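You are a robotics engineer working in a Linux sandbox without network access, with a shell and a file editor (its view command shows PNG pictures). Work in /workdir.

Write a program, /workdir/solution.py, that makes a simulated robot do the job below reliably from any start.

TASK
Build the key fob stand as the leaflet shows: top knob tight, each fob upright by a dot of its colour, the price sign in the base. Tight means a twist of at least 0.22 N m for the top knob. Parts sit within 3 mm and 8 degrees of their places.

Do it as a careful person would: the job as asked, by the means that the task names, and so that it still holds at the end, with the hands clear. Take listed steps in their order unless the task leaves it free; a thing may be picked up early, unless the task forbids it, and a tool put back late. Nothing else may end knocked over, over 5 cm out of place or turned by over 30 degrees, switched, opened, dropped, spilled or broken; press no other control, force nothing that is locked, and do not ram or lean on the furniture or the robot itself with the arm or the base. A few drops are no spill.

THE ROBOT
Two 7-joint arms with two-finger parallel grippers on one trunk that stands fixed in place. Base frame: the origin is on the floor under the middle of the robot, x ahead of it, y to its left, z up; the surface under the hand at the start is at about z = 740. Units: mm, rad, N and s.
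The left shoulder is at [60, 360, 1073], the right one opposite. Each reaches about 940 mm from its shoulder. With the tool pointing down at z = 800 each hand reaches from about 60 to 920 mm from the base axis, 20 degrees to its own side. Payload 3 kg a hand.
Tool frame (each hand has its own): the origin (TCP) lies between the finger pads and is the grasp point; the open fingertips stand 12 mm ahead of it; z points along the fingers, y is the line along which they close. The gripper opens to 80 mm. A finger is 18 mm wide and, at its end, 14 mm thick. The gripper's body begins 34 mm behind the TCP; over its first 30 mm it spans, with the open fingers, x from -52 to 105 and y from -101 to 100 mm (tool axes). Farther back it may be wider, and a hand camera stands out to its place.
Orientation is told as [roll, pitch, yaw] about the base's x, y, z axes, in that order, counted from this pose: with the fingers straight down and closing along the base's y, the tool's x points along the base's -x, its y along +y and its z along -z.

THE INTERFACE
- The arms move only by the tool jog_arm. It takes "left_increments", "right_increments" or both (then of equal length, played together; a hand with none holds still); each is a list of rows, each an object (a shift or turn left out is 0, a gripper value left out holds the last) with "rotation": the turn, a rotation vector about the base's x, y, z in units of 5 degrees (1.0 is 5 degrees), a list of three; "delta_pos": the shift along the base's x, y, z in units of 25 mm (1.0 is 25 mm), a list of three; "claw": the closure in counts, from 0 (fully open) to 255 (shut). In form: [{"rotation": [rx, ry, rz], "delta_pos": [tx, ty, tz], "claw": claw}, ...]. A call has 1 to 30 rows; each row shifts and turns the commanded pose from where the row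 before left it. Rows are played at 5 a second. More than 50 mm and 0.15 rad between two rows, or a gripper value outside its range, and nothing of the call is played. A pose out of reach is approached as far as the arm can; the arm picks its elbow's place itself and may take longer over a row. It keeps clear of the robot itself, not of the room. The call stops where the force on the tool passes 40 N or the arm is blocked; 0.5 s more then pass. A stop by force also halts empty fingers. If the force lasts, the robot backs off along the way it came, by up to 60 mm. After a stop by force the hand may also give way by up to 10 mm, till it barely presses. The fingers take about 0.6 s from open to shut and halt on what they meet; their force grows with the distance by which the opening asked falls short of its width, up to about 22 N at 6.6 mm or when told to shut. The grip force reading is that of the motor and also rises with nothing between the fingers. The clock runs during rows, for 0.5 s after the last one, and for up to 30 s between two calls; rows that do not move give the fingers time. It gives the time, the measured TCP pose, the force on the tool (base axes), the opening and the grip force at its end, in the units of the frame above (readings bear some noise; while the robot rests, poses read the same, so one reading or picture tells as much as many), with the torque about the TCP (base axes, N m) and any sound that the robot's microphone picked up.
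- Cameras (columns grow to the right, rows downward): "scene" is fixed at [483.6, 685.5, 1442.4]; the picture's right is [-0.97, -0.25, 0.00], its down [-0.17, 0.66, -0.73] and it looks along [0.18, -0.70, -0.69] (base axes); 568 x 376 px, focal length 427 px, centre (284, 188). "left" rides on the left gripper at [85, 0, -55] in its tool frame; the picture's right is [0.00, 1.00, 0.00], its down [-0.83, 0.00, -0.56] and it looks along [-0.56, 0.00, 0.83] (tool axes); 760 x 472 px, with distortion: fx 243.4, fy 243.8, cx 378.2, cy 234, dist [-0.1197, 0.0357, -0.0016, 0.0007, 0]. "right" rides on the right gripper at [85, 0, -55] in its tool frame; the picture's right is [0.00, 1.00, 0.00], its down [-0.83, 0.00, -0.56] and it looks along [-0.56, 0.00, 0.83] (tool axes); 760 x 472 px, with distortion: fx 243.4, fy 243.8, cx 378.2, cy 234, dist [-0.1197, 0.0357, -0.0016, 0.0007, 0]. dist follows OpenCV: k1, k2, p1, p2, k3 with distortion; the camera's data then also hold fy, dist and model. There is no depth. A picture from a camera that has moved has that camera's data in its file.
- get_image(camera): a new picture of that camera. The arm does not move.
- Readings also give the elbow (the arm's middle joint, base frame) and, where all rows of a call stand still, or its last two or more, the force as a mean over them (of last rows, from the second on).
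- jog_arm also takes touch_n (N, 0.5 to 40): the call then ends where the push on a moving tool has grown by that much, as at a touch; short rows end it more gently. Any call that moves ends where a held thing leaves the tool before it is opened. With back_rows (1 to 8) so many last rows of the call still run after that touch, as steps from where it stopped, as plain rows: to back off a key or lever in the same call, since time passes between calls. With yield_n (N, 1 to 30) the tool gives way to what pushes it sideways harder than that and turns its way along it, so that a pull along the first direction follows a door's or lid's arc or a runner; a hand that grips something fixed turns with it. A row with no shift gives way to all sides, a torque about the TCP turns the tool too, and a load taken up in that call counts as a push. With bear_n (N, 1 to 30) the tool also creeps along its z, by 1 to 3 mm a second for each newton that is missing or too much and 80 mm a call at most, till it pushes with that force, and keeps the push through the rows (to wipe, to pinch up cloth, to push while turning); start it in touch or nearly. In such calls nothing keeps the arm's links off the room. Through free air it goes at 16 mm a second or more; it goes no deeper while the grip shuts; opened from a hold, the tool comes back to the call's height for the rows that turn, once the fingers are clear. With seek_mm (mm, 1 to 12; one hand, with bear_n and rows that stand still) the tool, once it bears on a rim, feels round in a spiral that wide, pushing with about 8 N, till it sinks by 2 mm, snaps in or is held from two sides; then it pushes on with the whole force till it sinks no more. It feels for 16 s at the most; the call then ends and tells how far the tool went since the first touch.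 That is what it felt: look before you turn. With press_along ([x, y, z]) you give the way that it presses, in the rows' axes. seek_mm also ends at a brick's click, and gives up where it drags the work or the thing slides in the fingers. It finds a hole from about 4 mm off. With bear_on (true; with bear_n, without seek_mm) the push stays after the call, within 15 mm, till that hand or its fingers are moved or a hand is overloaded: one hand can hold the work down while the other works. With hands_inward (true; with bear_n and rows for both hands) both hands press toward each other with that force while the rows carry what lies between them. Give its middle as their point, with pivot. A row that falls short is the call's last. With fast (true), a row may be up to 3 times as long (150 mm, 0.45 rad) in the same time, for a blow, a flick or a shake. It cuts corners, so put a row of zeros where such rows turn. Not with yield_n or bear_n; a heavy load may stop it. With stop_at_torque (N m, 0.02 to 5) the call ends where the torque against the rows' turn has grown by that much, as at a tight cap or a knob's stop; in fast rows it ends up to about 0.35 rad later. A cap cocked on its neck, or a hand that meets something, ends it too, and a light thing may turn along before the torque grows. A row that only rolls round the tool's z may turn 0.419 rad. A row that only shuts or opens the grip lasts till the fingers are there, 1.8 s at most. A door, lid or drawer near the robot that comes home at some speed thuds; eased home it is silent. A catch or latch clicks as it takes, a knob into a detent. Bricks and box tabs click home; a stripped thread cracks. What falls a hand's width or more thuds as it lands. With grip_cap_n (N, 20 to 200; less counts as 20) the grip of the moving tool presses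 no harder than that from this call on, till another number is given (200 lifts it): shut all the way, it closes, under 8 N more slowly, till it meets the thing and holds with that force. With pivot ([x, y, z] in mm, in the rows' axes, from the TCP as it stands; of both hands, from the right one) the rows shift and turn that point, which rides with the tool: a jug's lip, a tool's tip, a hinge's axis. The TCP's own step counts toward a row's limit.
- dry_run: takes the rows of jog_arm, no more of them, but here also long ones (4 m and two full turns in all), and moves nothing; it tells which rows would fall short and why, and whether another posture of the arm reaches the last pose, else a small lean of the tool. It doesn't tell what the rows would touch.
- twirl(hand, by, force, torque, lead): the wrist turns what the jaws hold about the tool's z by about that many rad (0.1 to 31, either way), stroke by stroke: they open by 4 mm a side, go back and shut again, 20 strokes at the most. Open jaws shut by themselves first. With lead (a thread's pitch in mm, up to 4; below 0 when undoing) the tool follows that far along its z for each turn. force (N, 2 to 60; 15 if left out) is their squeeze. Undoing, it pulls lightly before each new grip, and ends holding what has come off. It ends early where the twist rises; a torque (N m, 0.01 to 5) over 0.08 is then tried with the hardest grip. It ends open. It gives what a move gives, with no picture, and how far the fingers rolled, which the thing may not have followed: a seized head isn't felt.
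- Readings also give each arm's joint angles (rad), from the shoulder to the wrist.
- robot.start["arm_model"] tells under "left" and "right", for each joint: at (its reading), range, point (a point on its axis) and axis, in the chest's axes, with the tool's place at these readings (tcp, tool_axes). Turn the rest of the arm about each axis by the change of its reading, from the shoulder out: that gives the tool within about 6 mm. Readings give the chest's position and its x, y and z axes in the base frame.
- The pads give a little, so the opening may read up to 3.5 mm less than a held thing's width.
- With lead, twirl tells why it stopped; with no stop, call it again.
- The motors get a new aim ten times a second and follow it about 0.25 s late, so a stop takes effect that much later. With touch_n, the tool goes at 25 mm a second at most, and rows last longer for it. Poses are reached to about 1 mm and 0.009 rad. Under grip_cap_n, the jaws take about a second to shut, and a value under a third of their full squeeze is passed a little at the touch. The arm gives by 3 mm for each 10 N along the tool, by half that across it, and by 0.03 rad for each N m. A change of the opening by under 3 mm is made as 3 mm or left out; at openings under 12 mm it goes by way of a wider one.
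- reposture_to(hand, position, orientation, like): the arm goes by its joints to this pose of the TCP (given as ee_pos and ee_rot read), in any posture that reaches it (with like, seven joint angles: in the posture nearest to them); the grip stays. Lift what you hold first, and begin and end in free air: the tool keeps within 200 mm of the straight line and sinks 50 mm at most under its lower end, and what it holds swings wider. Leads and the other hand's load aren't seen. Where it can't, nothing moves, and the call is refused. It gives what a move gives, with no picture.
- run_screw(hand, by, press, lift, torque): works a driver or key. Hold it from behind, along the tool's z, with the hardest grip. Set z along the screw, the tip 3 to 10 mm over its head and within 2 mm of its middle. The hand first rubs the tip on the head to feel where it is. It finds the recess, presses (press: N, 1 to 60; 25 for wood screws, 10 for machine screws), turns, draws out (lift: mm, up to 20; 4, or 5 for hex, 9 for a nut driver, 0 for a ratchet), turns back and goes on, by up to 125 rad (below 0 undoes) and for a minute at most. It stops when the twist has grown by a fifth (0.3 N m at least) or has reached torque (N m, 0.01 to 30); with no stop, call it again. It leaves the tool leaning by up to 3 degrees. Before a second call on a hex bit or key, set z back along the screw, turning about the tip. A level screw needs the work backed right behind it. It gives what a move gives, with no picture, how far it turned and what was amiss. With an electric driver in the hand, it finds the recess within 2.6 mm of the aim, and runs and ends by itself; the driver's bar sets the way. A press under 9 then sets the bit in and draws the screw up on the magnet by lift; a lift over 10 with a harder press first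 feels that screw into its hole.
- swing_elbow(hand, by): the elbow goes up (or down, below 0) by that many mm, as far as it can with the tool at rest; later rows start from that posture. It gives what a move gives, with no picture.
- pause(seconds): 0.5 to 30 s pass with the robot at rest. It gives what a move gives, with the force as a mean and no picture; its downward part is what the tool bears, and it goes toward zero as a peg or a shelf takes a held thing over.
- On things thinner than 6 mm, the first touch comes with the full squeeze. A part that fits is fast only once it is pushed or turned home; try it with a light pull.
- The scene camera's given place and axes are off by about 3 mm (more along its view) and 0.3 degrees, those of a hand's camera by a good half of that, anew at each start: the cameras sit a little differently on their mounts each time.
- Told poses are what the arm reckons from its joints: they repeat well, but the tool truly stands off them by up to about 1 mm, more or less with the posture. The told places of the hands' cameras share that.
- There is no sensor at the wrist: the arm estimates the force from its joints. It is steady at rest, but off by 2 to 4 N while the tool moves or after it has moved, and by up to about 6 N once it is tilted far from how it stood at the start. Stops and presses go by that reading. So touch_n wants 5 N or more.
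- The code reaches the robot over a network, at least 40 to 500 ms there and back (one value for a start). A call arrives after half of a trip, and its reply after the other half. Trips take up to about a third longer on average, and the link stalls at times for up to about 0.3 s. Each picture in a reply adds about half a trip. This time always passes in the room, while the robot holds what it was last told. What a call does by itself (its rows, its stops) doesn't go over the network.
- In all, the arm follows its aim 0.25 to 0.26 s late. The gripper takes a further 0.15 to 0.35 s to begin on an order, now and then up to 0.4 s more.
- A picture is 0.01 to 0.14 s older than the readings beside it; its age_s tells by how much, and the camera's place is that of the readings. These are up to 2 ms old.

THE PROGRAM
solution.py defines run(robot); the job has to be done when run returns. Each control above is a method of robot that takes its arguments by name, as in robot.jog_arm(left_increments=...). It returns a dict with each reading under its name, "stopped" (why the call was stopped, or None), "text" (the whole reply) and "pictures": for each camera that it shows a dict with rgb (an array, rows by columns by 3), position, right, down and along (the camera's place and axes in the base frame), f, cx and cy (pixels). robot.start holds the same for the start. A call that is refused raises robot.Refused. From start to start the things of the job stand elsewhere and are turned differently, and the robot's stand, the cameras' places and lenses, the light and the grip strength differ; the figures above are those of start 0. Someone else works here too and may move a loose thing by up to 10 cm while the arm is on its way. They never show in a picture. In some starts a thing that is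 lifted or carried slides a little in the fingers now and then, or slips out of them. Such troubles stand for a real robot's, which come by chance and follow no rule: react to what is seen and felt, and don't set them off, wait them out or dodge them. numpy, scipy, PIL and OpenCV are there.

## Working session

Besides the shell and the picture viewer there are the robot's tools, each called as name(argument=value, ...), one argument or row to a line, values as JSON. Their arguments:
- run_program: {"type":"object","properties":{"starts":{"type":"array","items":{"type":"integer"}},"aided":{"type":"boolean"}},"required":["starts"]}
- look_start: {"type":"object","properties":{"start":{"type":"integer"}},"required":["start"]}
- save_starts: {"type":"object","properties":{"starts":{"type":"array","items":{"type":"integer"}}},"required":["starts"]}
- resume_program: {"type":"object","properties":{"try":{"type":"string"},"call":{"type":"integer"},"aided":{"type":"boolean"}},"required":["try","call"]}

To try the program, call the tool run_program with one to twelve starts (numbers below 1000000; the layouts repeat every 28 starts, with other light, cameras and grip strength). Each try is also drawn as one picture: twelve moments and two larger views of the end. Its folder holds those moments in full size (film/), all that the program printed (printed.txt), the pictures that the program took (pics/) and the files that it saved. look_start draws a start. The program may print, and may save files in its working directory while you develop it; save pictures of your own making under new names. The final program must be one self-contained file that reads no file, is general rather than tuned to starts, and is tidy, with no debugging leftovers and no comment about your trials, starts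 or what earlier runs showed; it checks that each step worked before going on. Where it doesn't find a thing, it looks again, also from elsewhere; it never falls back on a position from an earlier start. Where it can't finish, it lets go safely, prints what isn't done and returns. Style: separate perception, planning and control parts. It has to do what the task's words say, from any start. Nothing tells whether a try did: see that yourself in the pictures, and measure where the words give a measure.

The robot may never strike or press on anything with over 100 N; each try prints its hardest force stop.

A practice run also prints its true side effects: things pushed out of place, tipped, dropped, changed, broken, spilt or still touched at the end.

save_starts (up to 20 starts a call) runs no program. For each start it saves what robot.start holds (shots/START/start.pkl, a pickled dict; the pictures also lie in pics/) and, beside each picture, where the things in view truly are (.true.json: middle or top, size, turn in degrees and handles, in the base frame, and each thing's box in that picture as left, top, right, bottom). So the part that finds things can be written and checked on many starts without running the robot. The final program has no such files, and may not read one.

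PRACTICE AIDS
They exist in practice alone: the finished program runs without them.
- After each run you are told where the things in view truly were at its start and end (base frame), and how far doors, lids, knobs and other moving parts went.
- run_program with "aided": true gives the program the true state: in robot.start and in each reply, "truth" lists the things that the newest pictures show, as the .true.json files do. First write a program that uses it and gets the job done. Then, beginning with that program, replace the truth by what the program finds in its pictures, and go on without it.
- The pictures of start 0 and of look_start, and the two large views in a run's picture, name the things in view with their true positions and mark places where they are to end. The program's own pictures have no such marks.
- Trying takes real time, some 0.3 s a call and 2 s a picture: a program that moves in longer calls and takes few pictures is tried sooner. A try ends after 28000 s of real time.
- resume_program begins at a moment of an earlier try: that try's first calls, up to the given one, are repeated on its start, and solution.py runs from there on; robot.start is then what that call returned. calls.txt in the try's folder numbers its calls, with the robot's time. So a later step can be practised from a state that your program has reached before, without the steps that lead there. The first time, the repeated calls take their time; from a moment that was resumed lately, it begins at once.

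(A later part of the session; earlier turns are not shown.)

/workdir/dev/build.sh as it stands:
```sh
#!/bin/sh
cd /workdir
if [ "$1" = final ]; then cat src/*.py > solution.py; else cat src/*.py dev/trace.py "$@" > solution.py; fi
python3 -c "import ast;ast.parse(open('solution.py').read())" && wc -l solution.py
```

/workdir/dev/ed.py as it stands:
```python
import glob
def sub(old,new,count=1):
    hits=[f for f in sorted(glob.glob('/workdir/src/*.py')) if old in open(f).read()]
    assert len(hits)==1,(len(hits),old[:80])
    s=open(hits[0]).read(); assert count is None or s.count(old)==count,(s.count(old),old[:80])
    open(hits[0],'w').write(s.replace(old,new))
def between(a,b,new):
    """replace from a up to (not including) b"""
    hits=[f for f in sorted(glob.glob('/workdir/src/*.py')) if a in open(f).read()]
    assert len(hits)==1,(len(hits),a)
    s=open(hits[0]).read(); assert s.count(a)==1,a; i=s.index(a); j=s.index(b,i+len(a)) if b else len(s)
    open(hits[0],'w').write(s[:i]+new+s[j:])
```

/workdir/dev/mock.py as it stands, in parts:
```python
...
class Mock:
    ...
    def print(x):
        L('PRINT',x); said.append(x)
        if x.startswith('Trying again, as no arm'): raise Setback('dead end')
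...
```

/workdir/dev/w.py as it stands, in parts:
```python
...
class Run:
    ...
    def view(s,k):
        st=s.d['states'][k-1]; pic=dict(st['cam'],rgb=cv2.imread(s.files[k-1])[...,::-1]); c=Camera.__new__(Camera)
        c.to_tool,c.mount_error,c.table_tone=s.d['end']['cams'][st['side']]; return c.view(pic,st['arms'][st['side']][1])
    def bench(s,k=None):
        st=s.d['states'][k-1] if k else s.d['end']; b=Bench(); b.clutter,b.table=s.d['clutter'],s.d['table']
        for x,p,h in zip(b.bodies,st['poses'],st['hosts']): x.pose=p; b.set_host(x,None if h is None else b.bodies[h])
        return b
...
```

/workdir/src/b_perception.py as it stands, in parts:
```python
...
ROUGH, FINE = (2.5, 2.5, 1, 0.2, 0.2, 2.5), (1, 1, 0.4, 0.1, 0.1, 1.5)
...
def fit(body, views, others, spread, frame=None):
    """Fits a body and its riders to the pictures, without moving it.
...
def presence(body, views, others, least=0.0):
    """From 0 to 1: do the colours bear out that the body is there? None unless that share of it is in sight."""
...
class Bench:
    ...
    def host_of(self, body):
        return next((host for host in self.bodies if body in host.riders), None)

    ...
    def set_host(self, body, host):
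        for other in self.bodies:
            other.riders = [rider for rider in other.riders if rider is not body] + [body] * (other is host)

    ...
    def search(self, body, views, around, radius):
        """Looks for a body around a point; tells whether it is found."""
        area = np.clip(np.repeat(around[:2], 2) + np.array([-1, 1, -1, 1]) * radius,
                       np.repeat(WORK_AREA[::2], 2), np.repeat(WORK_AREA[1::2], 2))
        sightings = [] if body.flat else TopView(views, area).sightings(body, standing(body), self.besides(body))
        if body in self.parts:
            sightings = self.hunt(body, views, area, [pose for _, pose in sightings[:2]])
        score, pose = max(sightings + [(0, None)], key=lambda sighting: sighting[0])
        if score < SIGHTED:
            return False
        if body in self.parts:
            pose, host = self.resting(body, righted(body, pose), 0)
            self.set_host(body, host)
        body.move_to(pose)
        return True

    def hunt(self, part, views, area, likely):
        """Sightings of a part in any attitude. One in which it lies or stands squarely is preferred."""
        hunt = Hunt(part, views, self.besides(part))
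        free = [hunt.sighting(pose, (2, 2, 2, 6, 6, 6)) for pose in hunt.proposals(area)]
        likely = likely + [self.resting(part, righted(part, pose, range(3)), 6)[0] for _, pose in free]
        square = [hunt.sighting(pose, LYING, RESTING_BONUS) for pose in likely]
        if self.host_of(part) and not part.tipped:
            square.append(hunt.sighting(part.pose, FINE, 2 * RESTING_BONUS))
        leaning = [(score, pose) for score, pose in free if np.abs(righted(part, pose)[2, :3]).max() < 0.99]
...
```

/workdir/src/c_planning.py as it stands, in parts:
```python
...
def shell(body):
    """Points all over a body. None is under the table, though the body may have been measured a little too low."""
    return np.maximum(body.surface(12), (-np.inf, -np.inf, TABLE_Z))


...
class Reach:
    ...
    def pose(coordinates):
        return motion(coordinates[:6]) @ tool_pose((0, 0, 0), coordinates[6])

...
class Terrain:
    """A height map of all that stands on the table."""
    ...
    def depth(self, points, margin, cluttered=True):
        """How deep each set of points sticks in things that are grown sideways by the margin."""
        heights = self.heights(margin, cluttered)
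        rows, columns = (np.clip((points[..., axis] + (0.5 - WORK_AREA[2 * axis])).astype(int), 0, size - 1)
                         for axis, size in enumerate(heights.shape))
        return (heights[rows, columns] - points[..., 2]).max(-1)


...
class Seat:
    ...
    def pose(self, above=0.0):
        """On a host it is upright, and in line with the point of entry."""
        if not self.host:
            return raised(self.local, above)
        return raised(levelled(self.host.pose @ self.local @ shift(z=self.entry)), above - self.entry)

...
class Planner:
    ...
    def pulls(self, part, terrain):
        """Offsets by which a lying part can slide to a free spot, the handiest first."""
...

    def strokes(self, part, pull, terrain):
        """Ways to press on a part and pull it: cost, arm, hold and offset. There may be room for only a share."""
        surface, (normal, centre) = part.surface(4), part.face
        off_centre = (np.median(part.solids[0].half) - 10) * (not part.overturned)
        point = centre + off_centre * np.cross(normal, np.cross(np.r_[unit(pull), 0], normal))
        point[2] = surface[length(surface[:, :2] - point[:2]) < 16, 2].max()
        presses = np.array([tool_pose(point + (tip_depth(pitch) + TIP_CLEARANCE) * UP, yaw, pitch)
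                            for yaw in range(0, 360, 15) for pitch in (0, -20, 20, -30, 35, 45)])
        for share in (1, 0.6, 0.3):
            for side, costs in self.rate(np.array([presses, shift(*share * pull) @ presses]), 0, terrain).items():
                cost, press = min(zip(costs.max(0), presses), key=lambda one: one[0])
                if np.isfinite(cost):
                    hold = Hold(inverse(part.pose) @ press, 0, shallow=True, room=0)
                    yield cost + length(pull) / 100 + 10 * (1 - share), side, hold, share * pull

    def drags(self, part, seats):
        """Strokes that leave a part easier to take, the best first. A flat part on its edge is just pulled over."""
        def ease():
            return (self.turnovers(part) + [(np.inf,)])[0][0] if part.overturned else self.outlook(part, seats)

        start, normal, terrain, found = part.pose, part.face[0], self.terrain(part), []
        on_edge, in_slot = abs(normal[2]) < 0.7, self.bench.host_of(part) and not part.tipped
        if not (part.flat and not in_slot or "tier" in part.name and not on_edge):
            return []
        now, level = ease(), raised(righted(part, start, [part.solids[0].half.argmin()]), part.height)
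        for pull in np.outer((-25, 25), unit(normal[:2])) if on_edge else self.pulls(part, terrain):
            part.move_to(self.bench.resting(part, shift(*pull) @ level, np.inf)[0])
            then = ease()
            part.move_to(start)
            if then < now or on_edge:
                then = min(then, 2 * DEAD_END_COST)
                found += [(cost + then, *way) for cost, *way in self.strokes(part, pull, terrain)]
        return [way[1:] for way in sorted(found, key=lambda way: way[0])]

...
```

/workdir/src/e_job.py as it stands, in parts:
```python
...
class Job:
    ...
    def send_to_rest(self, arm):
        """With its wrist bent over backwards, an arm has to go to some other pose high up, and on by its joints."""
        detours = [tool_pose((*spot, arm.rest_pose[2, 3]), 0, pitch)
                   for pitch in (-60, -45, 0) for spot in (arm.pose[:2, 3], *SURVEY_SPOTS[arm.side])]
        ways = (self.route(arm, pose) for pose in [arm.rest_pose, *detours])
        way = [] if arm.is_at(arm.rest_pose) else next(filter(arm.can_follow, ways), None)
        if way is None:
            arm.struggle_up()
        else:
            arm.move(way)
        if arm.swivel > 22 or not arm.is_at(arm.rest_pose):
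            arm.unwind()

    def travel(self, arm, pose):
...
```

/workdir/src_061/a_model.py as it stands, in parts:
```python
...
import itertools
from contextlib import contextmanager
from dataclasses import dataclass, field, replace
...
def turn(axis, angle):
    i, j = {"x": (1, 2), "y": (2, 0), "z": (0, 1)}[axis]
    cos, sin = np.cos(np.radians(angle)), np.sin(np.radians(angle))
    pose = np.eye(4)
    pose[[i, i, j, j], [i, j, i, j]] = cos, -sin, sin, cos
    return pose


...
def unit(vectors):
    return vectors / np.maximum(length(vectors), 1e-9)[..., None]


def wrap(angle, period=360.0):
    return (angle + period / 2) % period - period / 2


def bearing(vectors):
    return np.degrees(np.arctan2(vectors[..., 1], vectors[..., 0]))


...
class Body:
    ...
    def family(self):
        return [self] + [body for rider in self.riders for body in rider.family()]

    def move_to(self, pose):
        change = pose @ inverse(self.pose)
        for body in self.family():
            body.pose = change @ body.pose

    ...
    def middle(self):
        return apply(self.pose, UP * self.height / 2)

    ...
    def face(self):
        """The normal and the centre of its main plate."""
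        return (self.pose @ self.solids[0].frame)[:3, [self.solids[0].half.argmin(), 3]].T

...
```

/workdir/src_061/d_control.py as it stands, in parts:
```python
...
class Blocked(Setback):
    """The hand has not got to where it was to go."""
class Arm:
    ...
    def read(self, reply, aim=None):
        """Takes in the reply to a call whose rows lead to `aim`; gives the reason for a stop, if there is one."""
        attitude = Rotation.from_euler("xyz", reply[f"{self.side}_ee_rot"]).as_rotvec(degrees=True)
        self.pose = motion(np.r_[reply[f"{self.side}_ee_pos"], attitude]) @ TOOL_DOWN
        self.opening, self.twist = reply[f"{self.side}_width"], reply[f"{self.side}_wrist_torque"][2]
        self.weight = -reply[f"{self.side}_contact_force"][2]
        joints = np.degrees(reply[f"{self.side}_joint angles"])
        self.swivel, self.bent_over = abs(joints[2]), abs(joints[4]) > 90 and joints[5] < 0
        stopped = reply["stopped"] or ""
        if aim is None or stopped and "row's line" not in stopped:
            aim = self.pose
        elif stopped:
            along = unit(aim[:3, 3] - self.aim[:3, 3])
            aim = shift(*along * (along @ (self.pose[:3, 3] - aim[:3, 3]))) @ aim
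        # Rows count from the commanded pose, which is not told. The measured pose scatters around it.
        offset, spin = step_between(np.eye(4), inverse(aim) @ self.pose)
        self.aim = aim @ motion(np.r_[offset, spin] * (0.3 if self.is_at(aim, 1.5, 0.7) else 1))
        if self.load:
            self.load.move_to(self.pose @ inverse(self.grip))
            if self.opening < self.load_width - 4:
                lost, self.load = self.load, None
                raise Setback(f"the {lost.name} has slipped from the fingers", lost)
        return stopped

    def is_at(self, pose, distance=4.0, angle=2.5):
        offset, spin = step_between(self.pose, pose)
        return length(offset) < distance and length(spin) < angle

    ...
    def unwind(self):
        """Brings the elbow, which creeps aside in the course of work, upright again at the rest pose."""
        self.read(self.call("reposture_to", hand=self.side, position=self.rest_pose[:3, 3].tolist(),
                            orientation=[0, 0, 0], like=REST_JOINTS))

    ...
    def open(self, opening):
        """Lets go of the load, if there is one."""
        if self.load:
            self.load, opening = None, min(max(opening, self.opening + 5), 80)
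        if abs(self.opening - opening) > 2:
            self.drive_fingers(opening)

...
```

View /workdir/tmp/a.png

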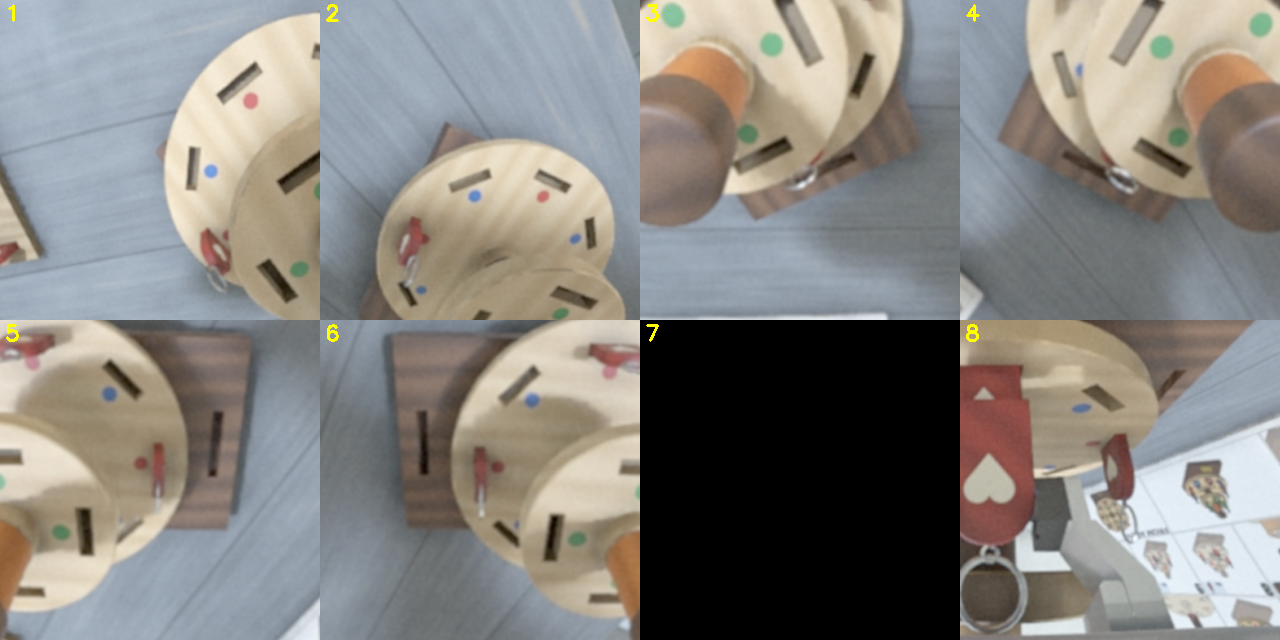

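```bash
cd /workdir && grep -n "def sightings" -B32 -A30 src/b_perception.py; grep -n "^def standing" -A8 src/*.py; grep -c "search base" runs/0[456]?_start*/log.txt | grep -v ":0" | tr '\n' ' '
```

```text
262-
263-        within = []
264-        for one in set(colour.ravel()) - {UNKNOWN, *HOLLOW}:
265-            inset = ndimage.distance_transform_edt((colour == one) & (gap == 0))
266-            group = choose((inset > 0) & (np.abs(inset - min(2, inset.max())) < 0.7), False)
267-            within.append((group, np.sqrt((inset > 0).sum())))
268-        return within, choose((np.abs(gap - 6) < 2) & (colour != UNKNOWN), True)
269-
270-    def vote(self, probes):
271-        total = np.zeros(self.grid.shape[:2], np.float32)
272-        rows, columns = total.shape
273-        for (down, right), z, colour, outside in probes:
274-            total[max(-down, 0):max(rows - down, 0), max(-right, 0):max(columns - right, 0)] += \
275-                self.layer(z, colour)[outside][max(down, 0):max(rows + down, 0), max(right, 0):max(columns + right, 0)]
276-        return total / len(probes)
277-
278-    def proposals(self, body, attitudes):
279-        """The likeliest poses of the body: one of the attitudes, shifted over the table."""
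280-        start = body.pose
281-        best, choice = np.zeros(self.grid.shape[:2]), np.zeros(self.grid.shape[:2], int)
282-        for index, attitude in enumerate(attitudes):
283-            body.move_to(attitude)
284-            within, around = self.probes(body)
285-            votes, weights = zip(*((np.log(self.vote(group) + 0.01), weight) for group, weight in within))
286-            score = np.exp(np.average(votes, 0, weights)) * self.vote(around)
287-            choice[score > best] = index
288-            best = np.maximum(best, score)
289-        body.move_to(start)
290-        peaks = np.argwhere((best == ndimage.maximum_filter(best, int(24 / self.cell))) & (best > 0.4 * best.max()))
291-        peaks = sorted(map(tuple, peaks), key=lambda peak: -best[peak])
292-        return [(best[peak], shift(*self.grid[peak]) @ attitudes[choice[peak]]) for peak in peaks]
293-
294:    def sightings(self, body, attitudes, others, count=5):
295-        """Proposals fitted to the pictures, each with a score from 0 to 1, the best first."""
296-        start, found = body.pose, []
297-        for score, pose in self.proposals(body, attitudes):
298-            body.move_to(pose)
299-            if len(found) < count and not (others and Scene(others).covers(body.middle)):
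300-                pose, support = fit(body, self.views, others, (4, 4, 0, 0, 0, 5))
301-                found.append((np.sqrt(score * support), pose))
302-        body.move_to(start)
303-        return sorted(found, key=lambda sighting: -sighting[0])
304-
305-    def clutter(self, bodies):
306-        """How high each cell may be filled by things that are neither the table nor these bodies."""
307-        depths = [view.render(bodies)[0] for view in self.views]
308-        levels = (3, 12, 24, 36, 48, 66, 90, 130, 190, 280)
309-        height, filled = np.zeros(self.grid.shape[:2]), np.ones(self.grid.shape[:2], bool)
310-        for level, above in zip(levels, levels[1:]):
311-            strange, plain = 0, 0
312-            for (view, pixels, distance, seen), depth in zip(self.sights(TABLE_Z + level), depths):
313-                known = sample(depth, pixels, cv2.INTER_NEAREST)
314-                odd = np.isinf(known) & (sample(view.colour_odds[PLAIN].sum(0), pixels) < 0.5)
315-                strange, plain = strange + (seen & odd), plain + (seen & ~odd & (known > distance))
316-            solid = ndimage.binary_opening((strange >= 2) & (4 * plain < strange))
317-            filled &= ndimage.binary_closing(solid, iterations=2) | solid
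318-            height[filled] = above
319-        return height
320-
321-
322-def skin(body):
323-    """Points spread evenly over a body, counted from its middle, with the way they face and their colours."""
324-    scene = Scene([replace(body, pose=shift(z=-body.height / 2))])
src/b_perception.py:462:def standing(body):
src/b_perception.py-463-    """The attitudes in which a body can stand on the table."""
src/b_perception.py-464-    return [shift(z=TABLE_Z) @ turn("z", angle) for angle in np.arange(0, body.symmetry or 1, 6)]
src/b_perception.py-465-
src/b_perception.py-466-
src/b_perception.py-467-def presence(body, views, others, least=0.0):
src/b_perception.py-468-    """From 0 to 1: do the colours bear out that the body is there? None unless that share of it is in sight."""
src/b_perception.py-469-    others = [other for other in others if other is not body]
src/b_perception.py-470-    points, with_it, without_it = body.surface(max(body.solids[0].half) / 7), [], []
runs/042_start101/log.txt:1 runs/043_start82/log.txt:2 runs/047_start117/log.txt:1 runs/048_start133/log.txt:1 runs/051_start140/log.txt:1 runs/052_start150/log.txt:1 runs/053_start155/log.txt:14 runs/055_start166/log.txt:1 runs/056_start174/log.txt:1 runs/058_start182/log.txt:1 runs/059_start190/log.txt:1 runs/060_start202/log.txt:1 runs/060_start204/log.txt:1 runs/061_start219/log.txt:14 runs/065_start219/log.txt:1 
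```

```bash
cd /workdir && cat > tmp/q.py <<'E'
exec(open('/workdir/dev/w.py').read())
import re
for f in sorted(glob.glob('runs/0[456]?_start*/log.txt')):
    ms=re.findall(r'search base pic (\d+) (\d+) True',open(f).read())
    if not ms: continue
    try: R=Run(f.split('/')[1])
    except Exception as e: continue
    for k,n in [(int(a),int(b)) for a,b in ms][:3]:
        try: V=[R.view(j) for j in range(k-n+1,k+1)]
        except Exception: print('no pics',f); break
        b=R.bench(k); prior=b.base.pose; t=time.time()
        ok=b.search(b.base,V,np.r_[b.base.middle[:2],740],200+40*n); p=b.base.pose; row=[]
        for a in (0,90,180,270):
            b.base.move_to(p@turn('z',a)); pr=presence(b.base,V,b.bodies)
            row.append('%.2f/%s'%(fit(b.base,V,b.bodies,ROUGH)[1],'%.2f'%pr if pr is not None else pr))
        print(f[5:17],k,len(b.base.family()),ok,'dyaw %.0f'%wrap(bearing(p[:3,0])-bearing(prior[:3,0])),row,'%.0fs'%(time.time()-t),flush=True)
E
python3 tmp/q.py
```

```text
042_start101 7 2 True dyaw 1 ['0.80/0.96', '0.57/0.74', '0.45/0.61', '0.49/0.64'] 1s
043_start82/ 7 4 True dyaw -0 ['0.85/0.92', '0.64/0.15', '0.66/0.26', '0.73/0.65'] 2s
043_start82/ 15 4 True dyaw 0 ['0.86/0.90', '0.65/0.15', '0.66/0.26', '0.74/0.67'] 2s
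047_start117 49 10 True dyaw -3 ['0.84/0.74', '0.68/0.04', '0.68/0.04', '0.75/0.21'] 4s
048_start133 42 5 True dyaw 2 ['0.85/0.83', '0.67/0.13', '0.79/0.51', '0.71/0.21'] 3s
051_start140 83 14 True dyaw 31 ['0.81/0.78', '0.66/0.09', '0.64/0.04', '0.66/0.09'] 4s
052_start150 2 19 True dyaw 0 ['0.81/0.84', '0.58/0.03', '0.57/0.05', '0.70/0.32'] 5s
053_start155 76 19 True dyaw 0 ['0.79/0.80', '0.65/0.08', '0.67/0.15', '0.60/0.10'] 5s
053_start155 83 19 True dyaw 0 ['0.81/0.77', '0.66/0.08', '0.69/0.12', '0.61/0.10'] 5s
053_start155 90 19 True dyaw -0 ['0.80/0.81', '0.66/0.09', '0.69/0.15', '0.61/0.11'] 5s
055_start166 15 2 True dyaw -0 ['0.81/0.96', '0.43/0.70', '0.47/0.75', '0.46/0.77'] 1s
056_start174 50 9 True dyaw 1 ['0.81/0.72', '0.67/0.06', '0.76/0.22', '0.68/0.10'] 3s
058_start182 32 6 True dyaw 0 ['0.69/0.80', '0.54/0.06', '0.62/0.31', '0.59/0.09'] 3s
059_start190 36 7 True dyaw 54 ['0.83/0.75', '0.74/0.02', '0.73/0.00', '0.67/0.03'] 3s
060_start202 39 7 True dyaw -37 ['0.83/0.87', '0.68/0.05', '0.75/0.16', '0.75/0.22'] 3s
060_start204 37 7 True dyaw -154 ['0.83/0.81', '0.70/0.08', '0.67/0.02', '0.75/0.07'] 3s
061_start219 89 19 True dyaw 0 ['0.78/0.81', '0.57/0.02', '0.58/0.05', '0.65/0.17'] 5s
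061_start219 96 19 True dyaw -0 ['0.79/0.76', '0.60/0.02', '0.59/0.04', '0.66/0.17'] 5s
061_start219 103 19 True dyaw 0 ['0.77/0.79', '0.58/0.02', '0.58/0.04', '0.65/0.22'] 5s
065_start219 2 10 True dyaw -163 ['0.63/0.05', '0.82/0.93', '0.70/0.12', '0.65/0.05'] 4s
```

```bash
cd /workdir && grep -n "def besides" -A4 src/b_perception.py; grep -n "^from\|^import" src/a_model.py; cat > tmp/e1.py <<'E'
exec(open('dev/ed.py').read())
sub('''            self.set_host(body, host)
        body.move_to(pose)
        return True
''','''            self.set_host(body, host)
        body.move_to(pose)
        if body is self.base:
            body.move_to(self.best_quarter_turn(views))
        return True

    def best_quarter_turn(self, views):
        """The tiers look the same after a quarter turn, so the base under them has to tell the stand's pose."""
        others = [other for other in self.bodies if other is not self.base]
        return max((self.base.pose @ turn("z", angle) for angle in range(0, 360, 90)),
                   key=lambda pose: presence(replace(self.base, pose=pose), views, others) or 0)
''')
sub('''                lost, self.load = self.load, None
''','''                lost, self.load = self.load, None
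                self.open(min(self.load_width + 5, 80))     # it may yet hang askew between the fingers
''')
sub('''            arm.unwind()
''','''            with suppress(Setback):
                arm.unwind()
        if not arm.is_at(arm.rest_pose):
            raise Blocked(f"the {arm.side} arm does not get to its rest")
''')
sub("from contextlib import contextmanager","from contextlib import contextmanager, suppress")
E
python3 tmp/e1.py; python3 dev/lint.py | tail -3; python3 dev/mkresume.py 061_start219 46 'a=job.arms["left"]; a.move([raised(a.aim,-16)],5); a.open(42); job.withdraw(a); job.note_lost(b.bodies[9])' 'len(job.to_place)<9'
```

```text
504:    def besides(self, body):
505-        family = body.family() if body else []
506-        return [other for other in self.bodies if other not in family]
507-
508-    def host_of(self, body):
6:import itertools
7:from contextlib import contextmanager
8:from dataclasses import dataclass, field, replace
9:from functools import cached_property, lru_cache
11:import cv2
12:import numpy as np
13:from scipy import ndimage
14:from scipy.spatial.transform import Rotation
undefined set()
foreign attributes Refused T __annotations__ accumulate all any append argmax argmin as_matrix as_rotvec astype copy default_rng extend fromkeys get inv items join max min permutation pop ravel repeat reshape reverse shape solve sum svd tolist transpose
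long []
2601 solution.py
```

resume_program(
  try="061_start219",
  call=274,
)

```text
start 219: the program ran to its end; ended at 2338 s after 566 calls; force stops 0; side effects: none; picture: runs/066_start219/film.png
truly, at the start (base frame, mm): stand base middle [660.0, 15.0, 847.0], turned -111.0 degrees; short sleeve middle [631.0, 306.0, 750.0], turned 103.0 degrees; long sleeve middle [513.0, 163.0, 767.0], turned -58.0 degrees; orange sleeve middle [625.0, 214.0, 762.0], turned 21.0 degrees; large tier middle [818.0, 231.0, 755.0], turned 8.0 degrees; small tier middle [756.0, -256.0, 755.0], turned 163.0 degrees; red key fob middle [487.0, -81.0, 778.0], turned -105.0 degrees; blue key fob middle [472.0, -141.0, 778.0], turned -105.0 degrees; red key fob middle [526.0, -91.0, 778.0], turned -105.0 degrees; blue key fob middle [510.0, -151.0, 778.0], turned -105.0 degrees; red key fob middle [565.0, -101.0, 778.0], turned -105.0 degrees; blue key fob middle [549.0, -161.0, 778.0], turned -105.0 degrees; red key fob middle [603.0, -112.0, 778.0], turned -105.0 degrees; blue key fob middle [588.0, -172.0, 778.0], turned -105.0 degrees; green key fob middle [456.0, -201.0, 778.0], turned -105.0 degrees; green key fob middle [494.0, -211.0, 778.0], turned -105.0 degrees
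truly, at the end (base frame, mm): stand base middle [670.0, 101.0, 847.0], turned 176.0 degrees; long sleeve middle [667.0, 71.0, 841.0], turned -137.0 degrees; orange sleeve middle [668.0, 71.0, 920.0], turned -59.0 degrees; large tier middle [667.0, 72.0, 799.0], turned -94.0 degrees; small tier middle [667.0, 71.0, 883.0], turned 86.0 degrees; red key fob middle [592.0, 92.0, 816.0], turned -94.0 degrees; blue key fob middle [472.0, -141.0, 778.0], turned -104.0 degrees; red key fob middle [743.0, 66.0, 822.0], turned -94.0 degrees; blue key fob middle [510.0, -151.0, 778.0], turned -105.0 degrees; red key fob middle [672.0, 148.0, 822.0], turned 176.0 degrees; blue key fob middle [549.0, -161.0, 778.0], turned -105.0 degrees; red key fob middle [661.0, -5.0, 822.0], turned 176.0 degrees; blue key fob middle [588.0, -172.0, 778.0], turned -105.0 degrees; green key fob middle [456.0, -201.0, 778.0], turned -105.0 degrees; green key fob middle [494.0, -211.0, 778.0], turned -105.0 degrees; green key fob middle [533.0, -221.0, 778.0], turned -105.0 degrees
[563] Stopped, as the work does not get on.
[566] Not done: red fob not in place, blue fob not in place, blue fob not in place, blue fob not in place, blue fob 
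calls 566 pics 128 sim 2338.1 real 2736 heard []
```

```bash
cd /workdir && W=190 dev/lg 066_start219 0 110 | grep -v " dry " | head -50
```

```text
3 > find base
10 search base pic 2 2 True [668.4 71.3 847.5] z [-0.0, 0.0, 1.0] xz 0.00 None
10 > find red fob
16 search red fob pic 4 2 True [593.5 91.8 814.8] z [0.04, 0.88, 0.47] xz -0.03 large tier
25 search red fob pic 7 3 True [592.7 91.5 816.5] z [0.01, 0.85, 0.53] xz -0.07 large tier
25 = choose -> None
25 = choose -> None
25 = stand_goal red fob -> None
28 rep l 0 [389.5 540. 1080.1] [-0.1 -0.1 -0.2] F [1.8 -1.5 -0.1] Tz 0.24 w 79.8 
32 fit refine base pic 8 [668. 71.5 739.6 -0.1 0 -93.9] d [-0.47 0.25 -0.45 -0.02 0.09 -0.08] sup 0.82 pres 0.89
32 fit refine red fob pic 8 [591.8 62.6 798.3 58.2 3.9 177.9] d [-0.28 -0.37 0 0 0 1.03] sup 0.87 pres 0.94
32 fit missing red fob pic 8 [672.6 147.6 786.4 -0.1 -0.3 -91.6] d [-0.08 0.37 -0.98 -0.17 -0.04 2.21] sup 0.82 pres 0.84
32 fit missing red fob pic 8 [662.6 -4.7 786.5 -0.2 0.3 -96.] d [-0.04 -0.23 -0.95 0.21 -0.02 -2.2] sup 0.88 pres 0.88
35 = feel [591.7 76.3 841.1 0 -19.9 1.] -> 2.01
38 > find base
47 search base pic 10 2 True [668.4 71.2 847.5] z [-0.0, 0.0, 1.0] xz 0.00 None
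47 > find red fob
53 search red fob pic 12 2 True [592.9 91.2 816.4] z [-0.01, 0.85, 0.53] xz -0.08 large tier
62 search red fob pic 15 3 True [592.7 91.3 816.5] z [0.01, 0.86, 0.51] xz -0.05 large tier
62 = choose -> None
62 = choose -> None
62 = stand_goal red fob -> None
67 fit refine base pic 16 [668.2 71.8 739.6 -0.1 0 -93.9] d [-0.23 0.6 -0.42 0. 0.08 -0.12] sup 0.83 pres 0.93
67 fit refine red fob pic 16 [591.6 62.7 798.8 59.1 2.7 177.4] d [-0.48 -0.14 0 0 0 0.1] sup 0.85 pres 0.95
67 fit missing red fob pic 16 [672.9 147.8 786.5 0 -0.4 -91.4] d [-0.06 0.37 -0.94 -0.24 -0.06 2.37] sup 0.83 pres 0.81
67 fit missing red fob pic 16 [662.8 -4.5 786.5 -0.2 0.2 -95.8] d [-0.08 -0.28 -0.91 0.08 0.01 -2.03] sup 0.87 pres 0.88
70 = feel [591.9 76.4 841.2 0. -19.9 -0.] -> 2.14
73 > find base
81 search base pic 18 2 True [668.5 71.3 847.5] z [-0.0, 0.0, 1.0] xz 0.00 None
81 > find red fob
87 search red fob pic 20 2 True [593.3 91.2 815.9] z [-0.01, 0.85, 0.52] xz -0.08 large tier
97 search red fob pic 23 3 True [592.7 91.2 816.5] z [0.01, 0.85, 0.52] xz -0.07 large tier
97 = choose -> None
97 = choose -> None
97 = stand_goal red fob -> None
100 rep l 0 [389.8 540. 1079.7] [0.1 -0.2 -0.1] F [1.7 -0.7 0.5] Tz 0.34 w 79.8 
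103 fit refine base pic 24 [668. 71.6 739.4 -0.1 0 -93.9] d [-0.44 0.29 -0.59 -0.04 0.1 -0.12] sup 0.83 pres 0.85
103 fit refine red fob pic 24 [591.8 62.7 798.2 58.3 3.6 177.6] d [-0.28 -0.02 0 0 0 0.5] sup 0.85 pres 0.95
103 fit missing red fob pic 24 [672.8 147.7 786.3 -0.1 -0.3 -91.6] d [-0.07 0.37 -0.97 -0.16 -0.04 2.22] sup 0.82 pres 0.83
103 fit missing red fob pic 24 [662.6 -4.6 786.3 -0.2 0.2 -96.] d [-0.09 -0.3 -1.01 0.2 -0.04 -2.17] sup 0.87 pres 0.88
106 = feel [591.9 76.4 841. 0 -19.9 0.4] -> 2.14
109 > find base
```

```bash
cd /workdir && cat > tmp/e1.py <<'E'
exec(open('dev/ed.py').read())
sub('''        for pull in np.outer((-25, 25), unit(normal[:2])) if on_edge else self.pulls(part, terrain):
''','''        for pull in self.topples(part) if on_edge else self.pulls(part, terrain):
''')
sub('''    def strokes(self, part, pull, terrain):''','''    def topples(self, part):
        """Offsets that pull over a part on its edge, or out of a slot in which a corner of it is caught."""
        host = self.bench.host_of(part)
        if host and Terrain([host], []).depth(shell(part), 0) > 4:
            return [35 * unit(part.pose[:2, 2] * part.pose[2, 2])]
        return np.outer((-25, 25), unit(part.face[0][:2]))

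    def strokes(self, part, pull, terrain):''')
E
python3 tmp/e1.py; python3 dev/lint.py | tail -3; python3 dev/mkresume.py 061_start219 46 'a=job.arms["left"]; a.move([raised(a.aim,-16)],5); a.open(42); job.withdraw(a); job.note_lost(b.bodies[9])' 'len(job.to_place)<10 or _S["n"]>260'
```

```text
undefined set()
foreign attributes Refused T __annotations__ accumulate all any append argmax argmin as_matrix as_rotvec astype copy default_rng extend fromkeys get inv items join max min permutation pop ravel repeat reshape reverse shape solve sum svd tolist transpose
long []
2608 solution.py
```

resume_program(
  try="061_start219",
  call=274,
)

```text
start 219: the simulator could not run this start; take another
```

```bash
cd /workdir && W=190 dev/lg 067_start219 0 400 | grep -v " dry \|missing\|find base\|search base\|STOP\|choose -> None" | head -60
```

```text
ls: cannot access '/workdir/runs/*067_start219': No such file or directory
awk: fatal: cannot open file `/log.txt' for reading: No such file or directory
```

resume_program(
  try="061_start219",
  call=274,
)

```text
start 219: the program ran to its end; ended at 1076 s after 140 calls; force stops 0; side effects: none; picture: runs/068_start219/film.png
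truly, at the start (base frame, mm): stand base middle [660.0, 15.0, 847.0], turned -111.0 degrees; short sleeve middle [631.0, 306.0, 750.0], turned 103.0 degrees; long sleeve middle [513.0, 163.0, 767.0], turned -58.0 degrees; orange sleeve middle [625.0, 214.0, 762.0], turned 21.0 degrees; large tier middle [818.0, 231.0, 755.0], turned 8.0 degrees; small tier middle [756.0, -256.0, 755.0], turned 163.0 degrees; red key fob middle [487.0, -81.0, 778.0], turned -105.0 degrees; blue key fob middle [472.0, -141.0, 778.0], turned -105.0 degrees; red key fob middle [526.0, -91.0, 778.0], turned -105.0 degrees; blue key fob middle [510.0, -151.0, 778.0], turned -105.0 degrees; red key fob middle [565.0, -101.0, 778.0], turned -105.0 degrees; blue key fob middle [549.0, -161.0, 778.0], turned -105.0 degrees; red key fob middle [603.0, -112.0, 778.0], turned -105.0 degrees; blue key fob middle [588.0, -172.0, 778.0], turned -105.0 degrees; green key fob middle [456.0, -201.0, 778.0], turned -105.0 degrees; green key fob middle [494.0, -211.0, 778.0], turned -105.0 degrees
truly, at the end (base frame, mm): stand base middle [670.0, 102.0, 847.0], turned 176.0 degrees; short sleeve middle [668.0, 71.0, 774.0], turned 25.0 degrees; long sleeve middle [668.0, 71.0, 841.0], turned -137.0 degrees; orange sleeve middle [668.0, 72.0, 920.0], turned -59.0 degrees; large tier middle [668.0, 72.0, 799.0], turned -94.0 degrees; small tier middle [668.0, 71.0, 883.0], turned 86.0 degrees; red key fob middle [591.0, 77.0, 822.0], turned -94.0 degrees; blue key fob middle [472.0, -141.0, 778.0], turned -104.0 degrees; red key fob middle [744.0, 66.0, 822.0], turned -94.0 degrees; blue key fob middle [510.0, -151.0, 778.0], turned -105.0 degrees; red key fob middle [673.0, 148.0, 822.0],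 turned 176.0 degrees; blue key fob middle [549.0, -161.0, 778.0], turned -105.0 degrees; red key fob middle [662.0, -5.0, 822.0], turned 176.0 degrees; blue key fob middle [588.0, -172.0, 778.0], turned -105.0 degrees; green key fob middle [456.0, -201.0, 778.0], turned -105.0 degrees; green key fob middle [494.0, -211.0, 778.0], turned -105.0 degrees
[34] red fob is not where it was.
[137] practice step done
[140] Not done: blue fob not in place, blue fob not in place, blue fob not in place, blue fob not in place, green fo
calls 140 pics 27 sim 1076.3 real 1011 heard []
```

```bash
cd /workdir && W=190 dev/lg 068_start219 0 400 | grep -v " dry \|missing\|find base\|search base\|STOP\|choose -> None\| rep " | head -48
```

```text
10 > find red fob
16 search red fob pic 4 2 True [593.6 91.7 814.8] z [0.04, 0.87, 0.49] xz -0.04 large tier
26 search red fob pic 7 3 True [592.8 91.4 816.] z [0.02, 0.86, 0.51] xz -0.06 large tier
26 = stand_goal red fob -> None
34 fit refine base pic 8 [668.7 71.7 739.1 0.1 0.1 -93.9] d [0.14 0.31 -0.9 0.05 -0.06 -0.13] sup 0.85 pres 0.98
34 fit refine red fob pic 8 [592.3 62.7 797.5 58.9 3.5 176.5] d [0 0. 0. 0 0. 0.] sup 0.00 pres None
34 PRINT Trying again, as the red fob is not where it was.
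44 > find red fob
50 search red fob pic 12 2 True [593. 91. 815.9] z [0.01, 0.85, 0.52] xz -0.05 large tier
59 search red fob pic 15 3 True [592.6 91.3 816.5] z [0.01, 0.86, 0.52] xz -0.07 large tier
59 = stand_goal red fob -> None
64 fit refine base pic 16 [668.1 71.7 739.6 -0.1 0 -94.] d [-0.41 0.2 -0.43 -0.01 0.08 -0.16] sup 0.83 pres 0.89
64 fit refine red fob pic 16 [591.6 62.7 798.6 58.9 4. 177.1] d [-0.21 0.06 0 0 0 0.53] sup 0.87 pres 0.95
67 = feel [592. 80.4 841.2 0 -19.9 0.4] -> 2.13
79 > find red fob
85 search red fob pic 20 2 True [595.6 116.6 814.] z [0.08, 1.0, 0.0] xz -0.00 large tier
94 search red fob pic 23 3 True [595.5 116.5 814.] z [0.08, 1.0, 0.0] xz -0.00 large tier
96 = choose -> T(left red fob c30.3 pick[583.6 117.5 814. 0. -60. -4.7] place[750. -120. 755.4 0. 30. -170.] drop0)H([11.9 0. 34.] z[-0.9 -0.5 0.] w68+14 shallow) relay
99 fit refine base pic 24 [669.5 70.6 740.2 0.1 -0.1 -94.3] d [0.98 -0.8 0.16 -0.06 -0.06 -0.55] sup 0.78 pres 0.98
99 fit refine red fob pic 24 [593.7 82.6 814.1 90.1 0.1 173.6] d [0.04 -0.01 0. 0. 0 -1.1] sup 0.82 pres 0.90
101 = feel [585.7 117.7 811.1 -0.1 -60.1 -6.3] -> 1.93
110 = feel [750.6 -119.9 751.6 0. 29.8 -170.] -> 3.46
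118 = choose -> T(right red fob c6.2 pick[749.3 -116.1 755.1 0 50. -80.] place[581.7 76.9 818.1 0 -40. -4.2] drop0)H([11.6 0 30.] z[-0.6 0. -0.8] w28+14 shallow)
121 fit refine red fob pic 25 [743.9 -86.9 743.5 99.8 -90. 0.] d [-0.19 -0.37 0 0. 0. -0.23] sup 0.90 pres 0.98
125 = feel [749. -116.5 752.1 0 50. -80.2] -> 2.39
130 fit refine base pic 26 [668.6 72. 739.5 -0.1 0. -93.9] d [-0.84 1.39 -0.71 0.02 0.14 0.38] sup 0.82 pres 0.95
130 fit refine large tier pic 26 [668.4 71.7 783.3 -0.2 0 -93.8] d [0 -0.04 0.01 -0.03 0. -0.02] sup 0.78 pres 0.97
130 fit grip_seen red fob pic 26 [593.7 76.3 815.6 0. 0.3 175.7] d [-0.64 -0.1 0.1 0.02 0.09 0.02] sup 0.88 pres 
130 fit grip_seen red fob pic 26 [595.3 76.2 815.6 0. 2.1 175.8] d [-2.2 -0.11 0.1 0.03 1.92 0.06] sup 0.90 pres 
134 = feel [580.3 77.7 814.5 0.1 -39.6 -3.9] -> 2.91
137 fit sits red fob pic 27 [593.1 76.7 786.7 0.1 -0.3 176.3] d [0.49 -0.09 -0.96 -0.05 0.34 0.15] sup 0.87 pres 0.92
137 PRINT practice step done
137 > finish
140 PRINT Not done: blue fob not in place, blue fob not in place, blue fob not in place, blue fob not in place, green fob not in place, green fob not in place, green fob not in place, green 
```

```bash
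cd /workdir && dev/build.sh && rm -rf src_069 && cp -r src src_069
```

```text
2577 solution.py
```

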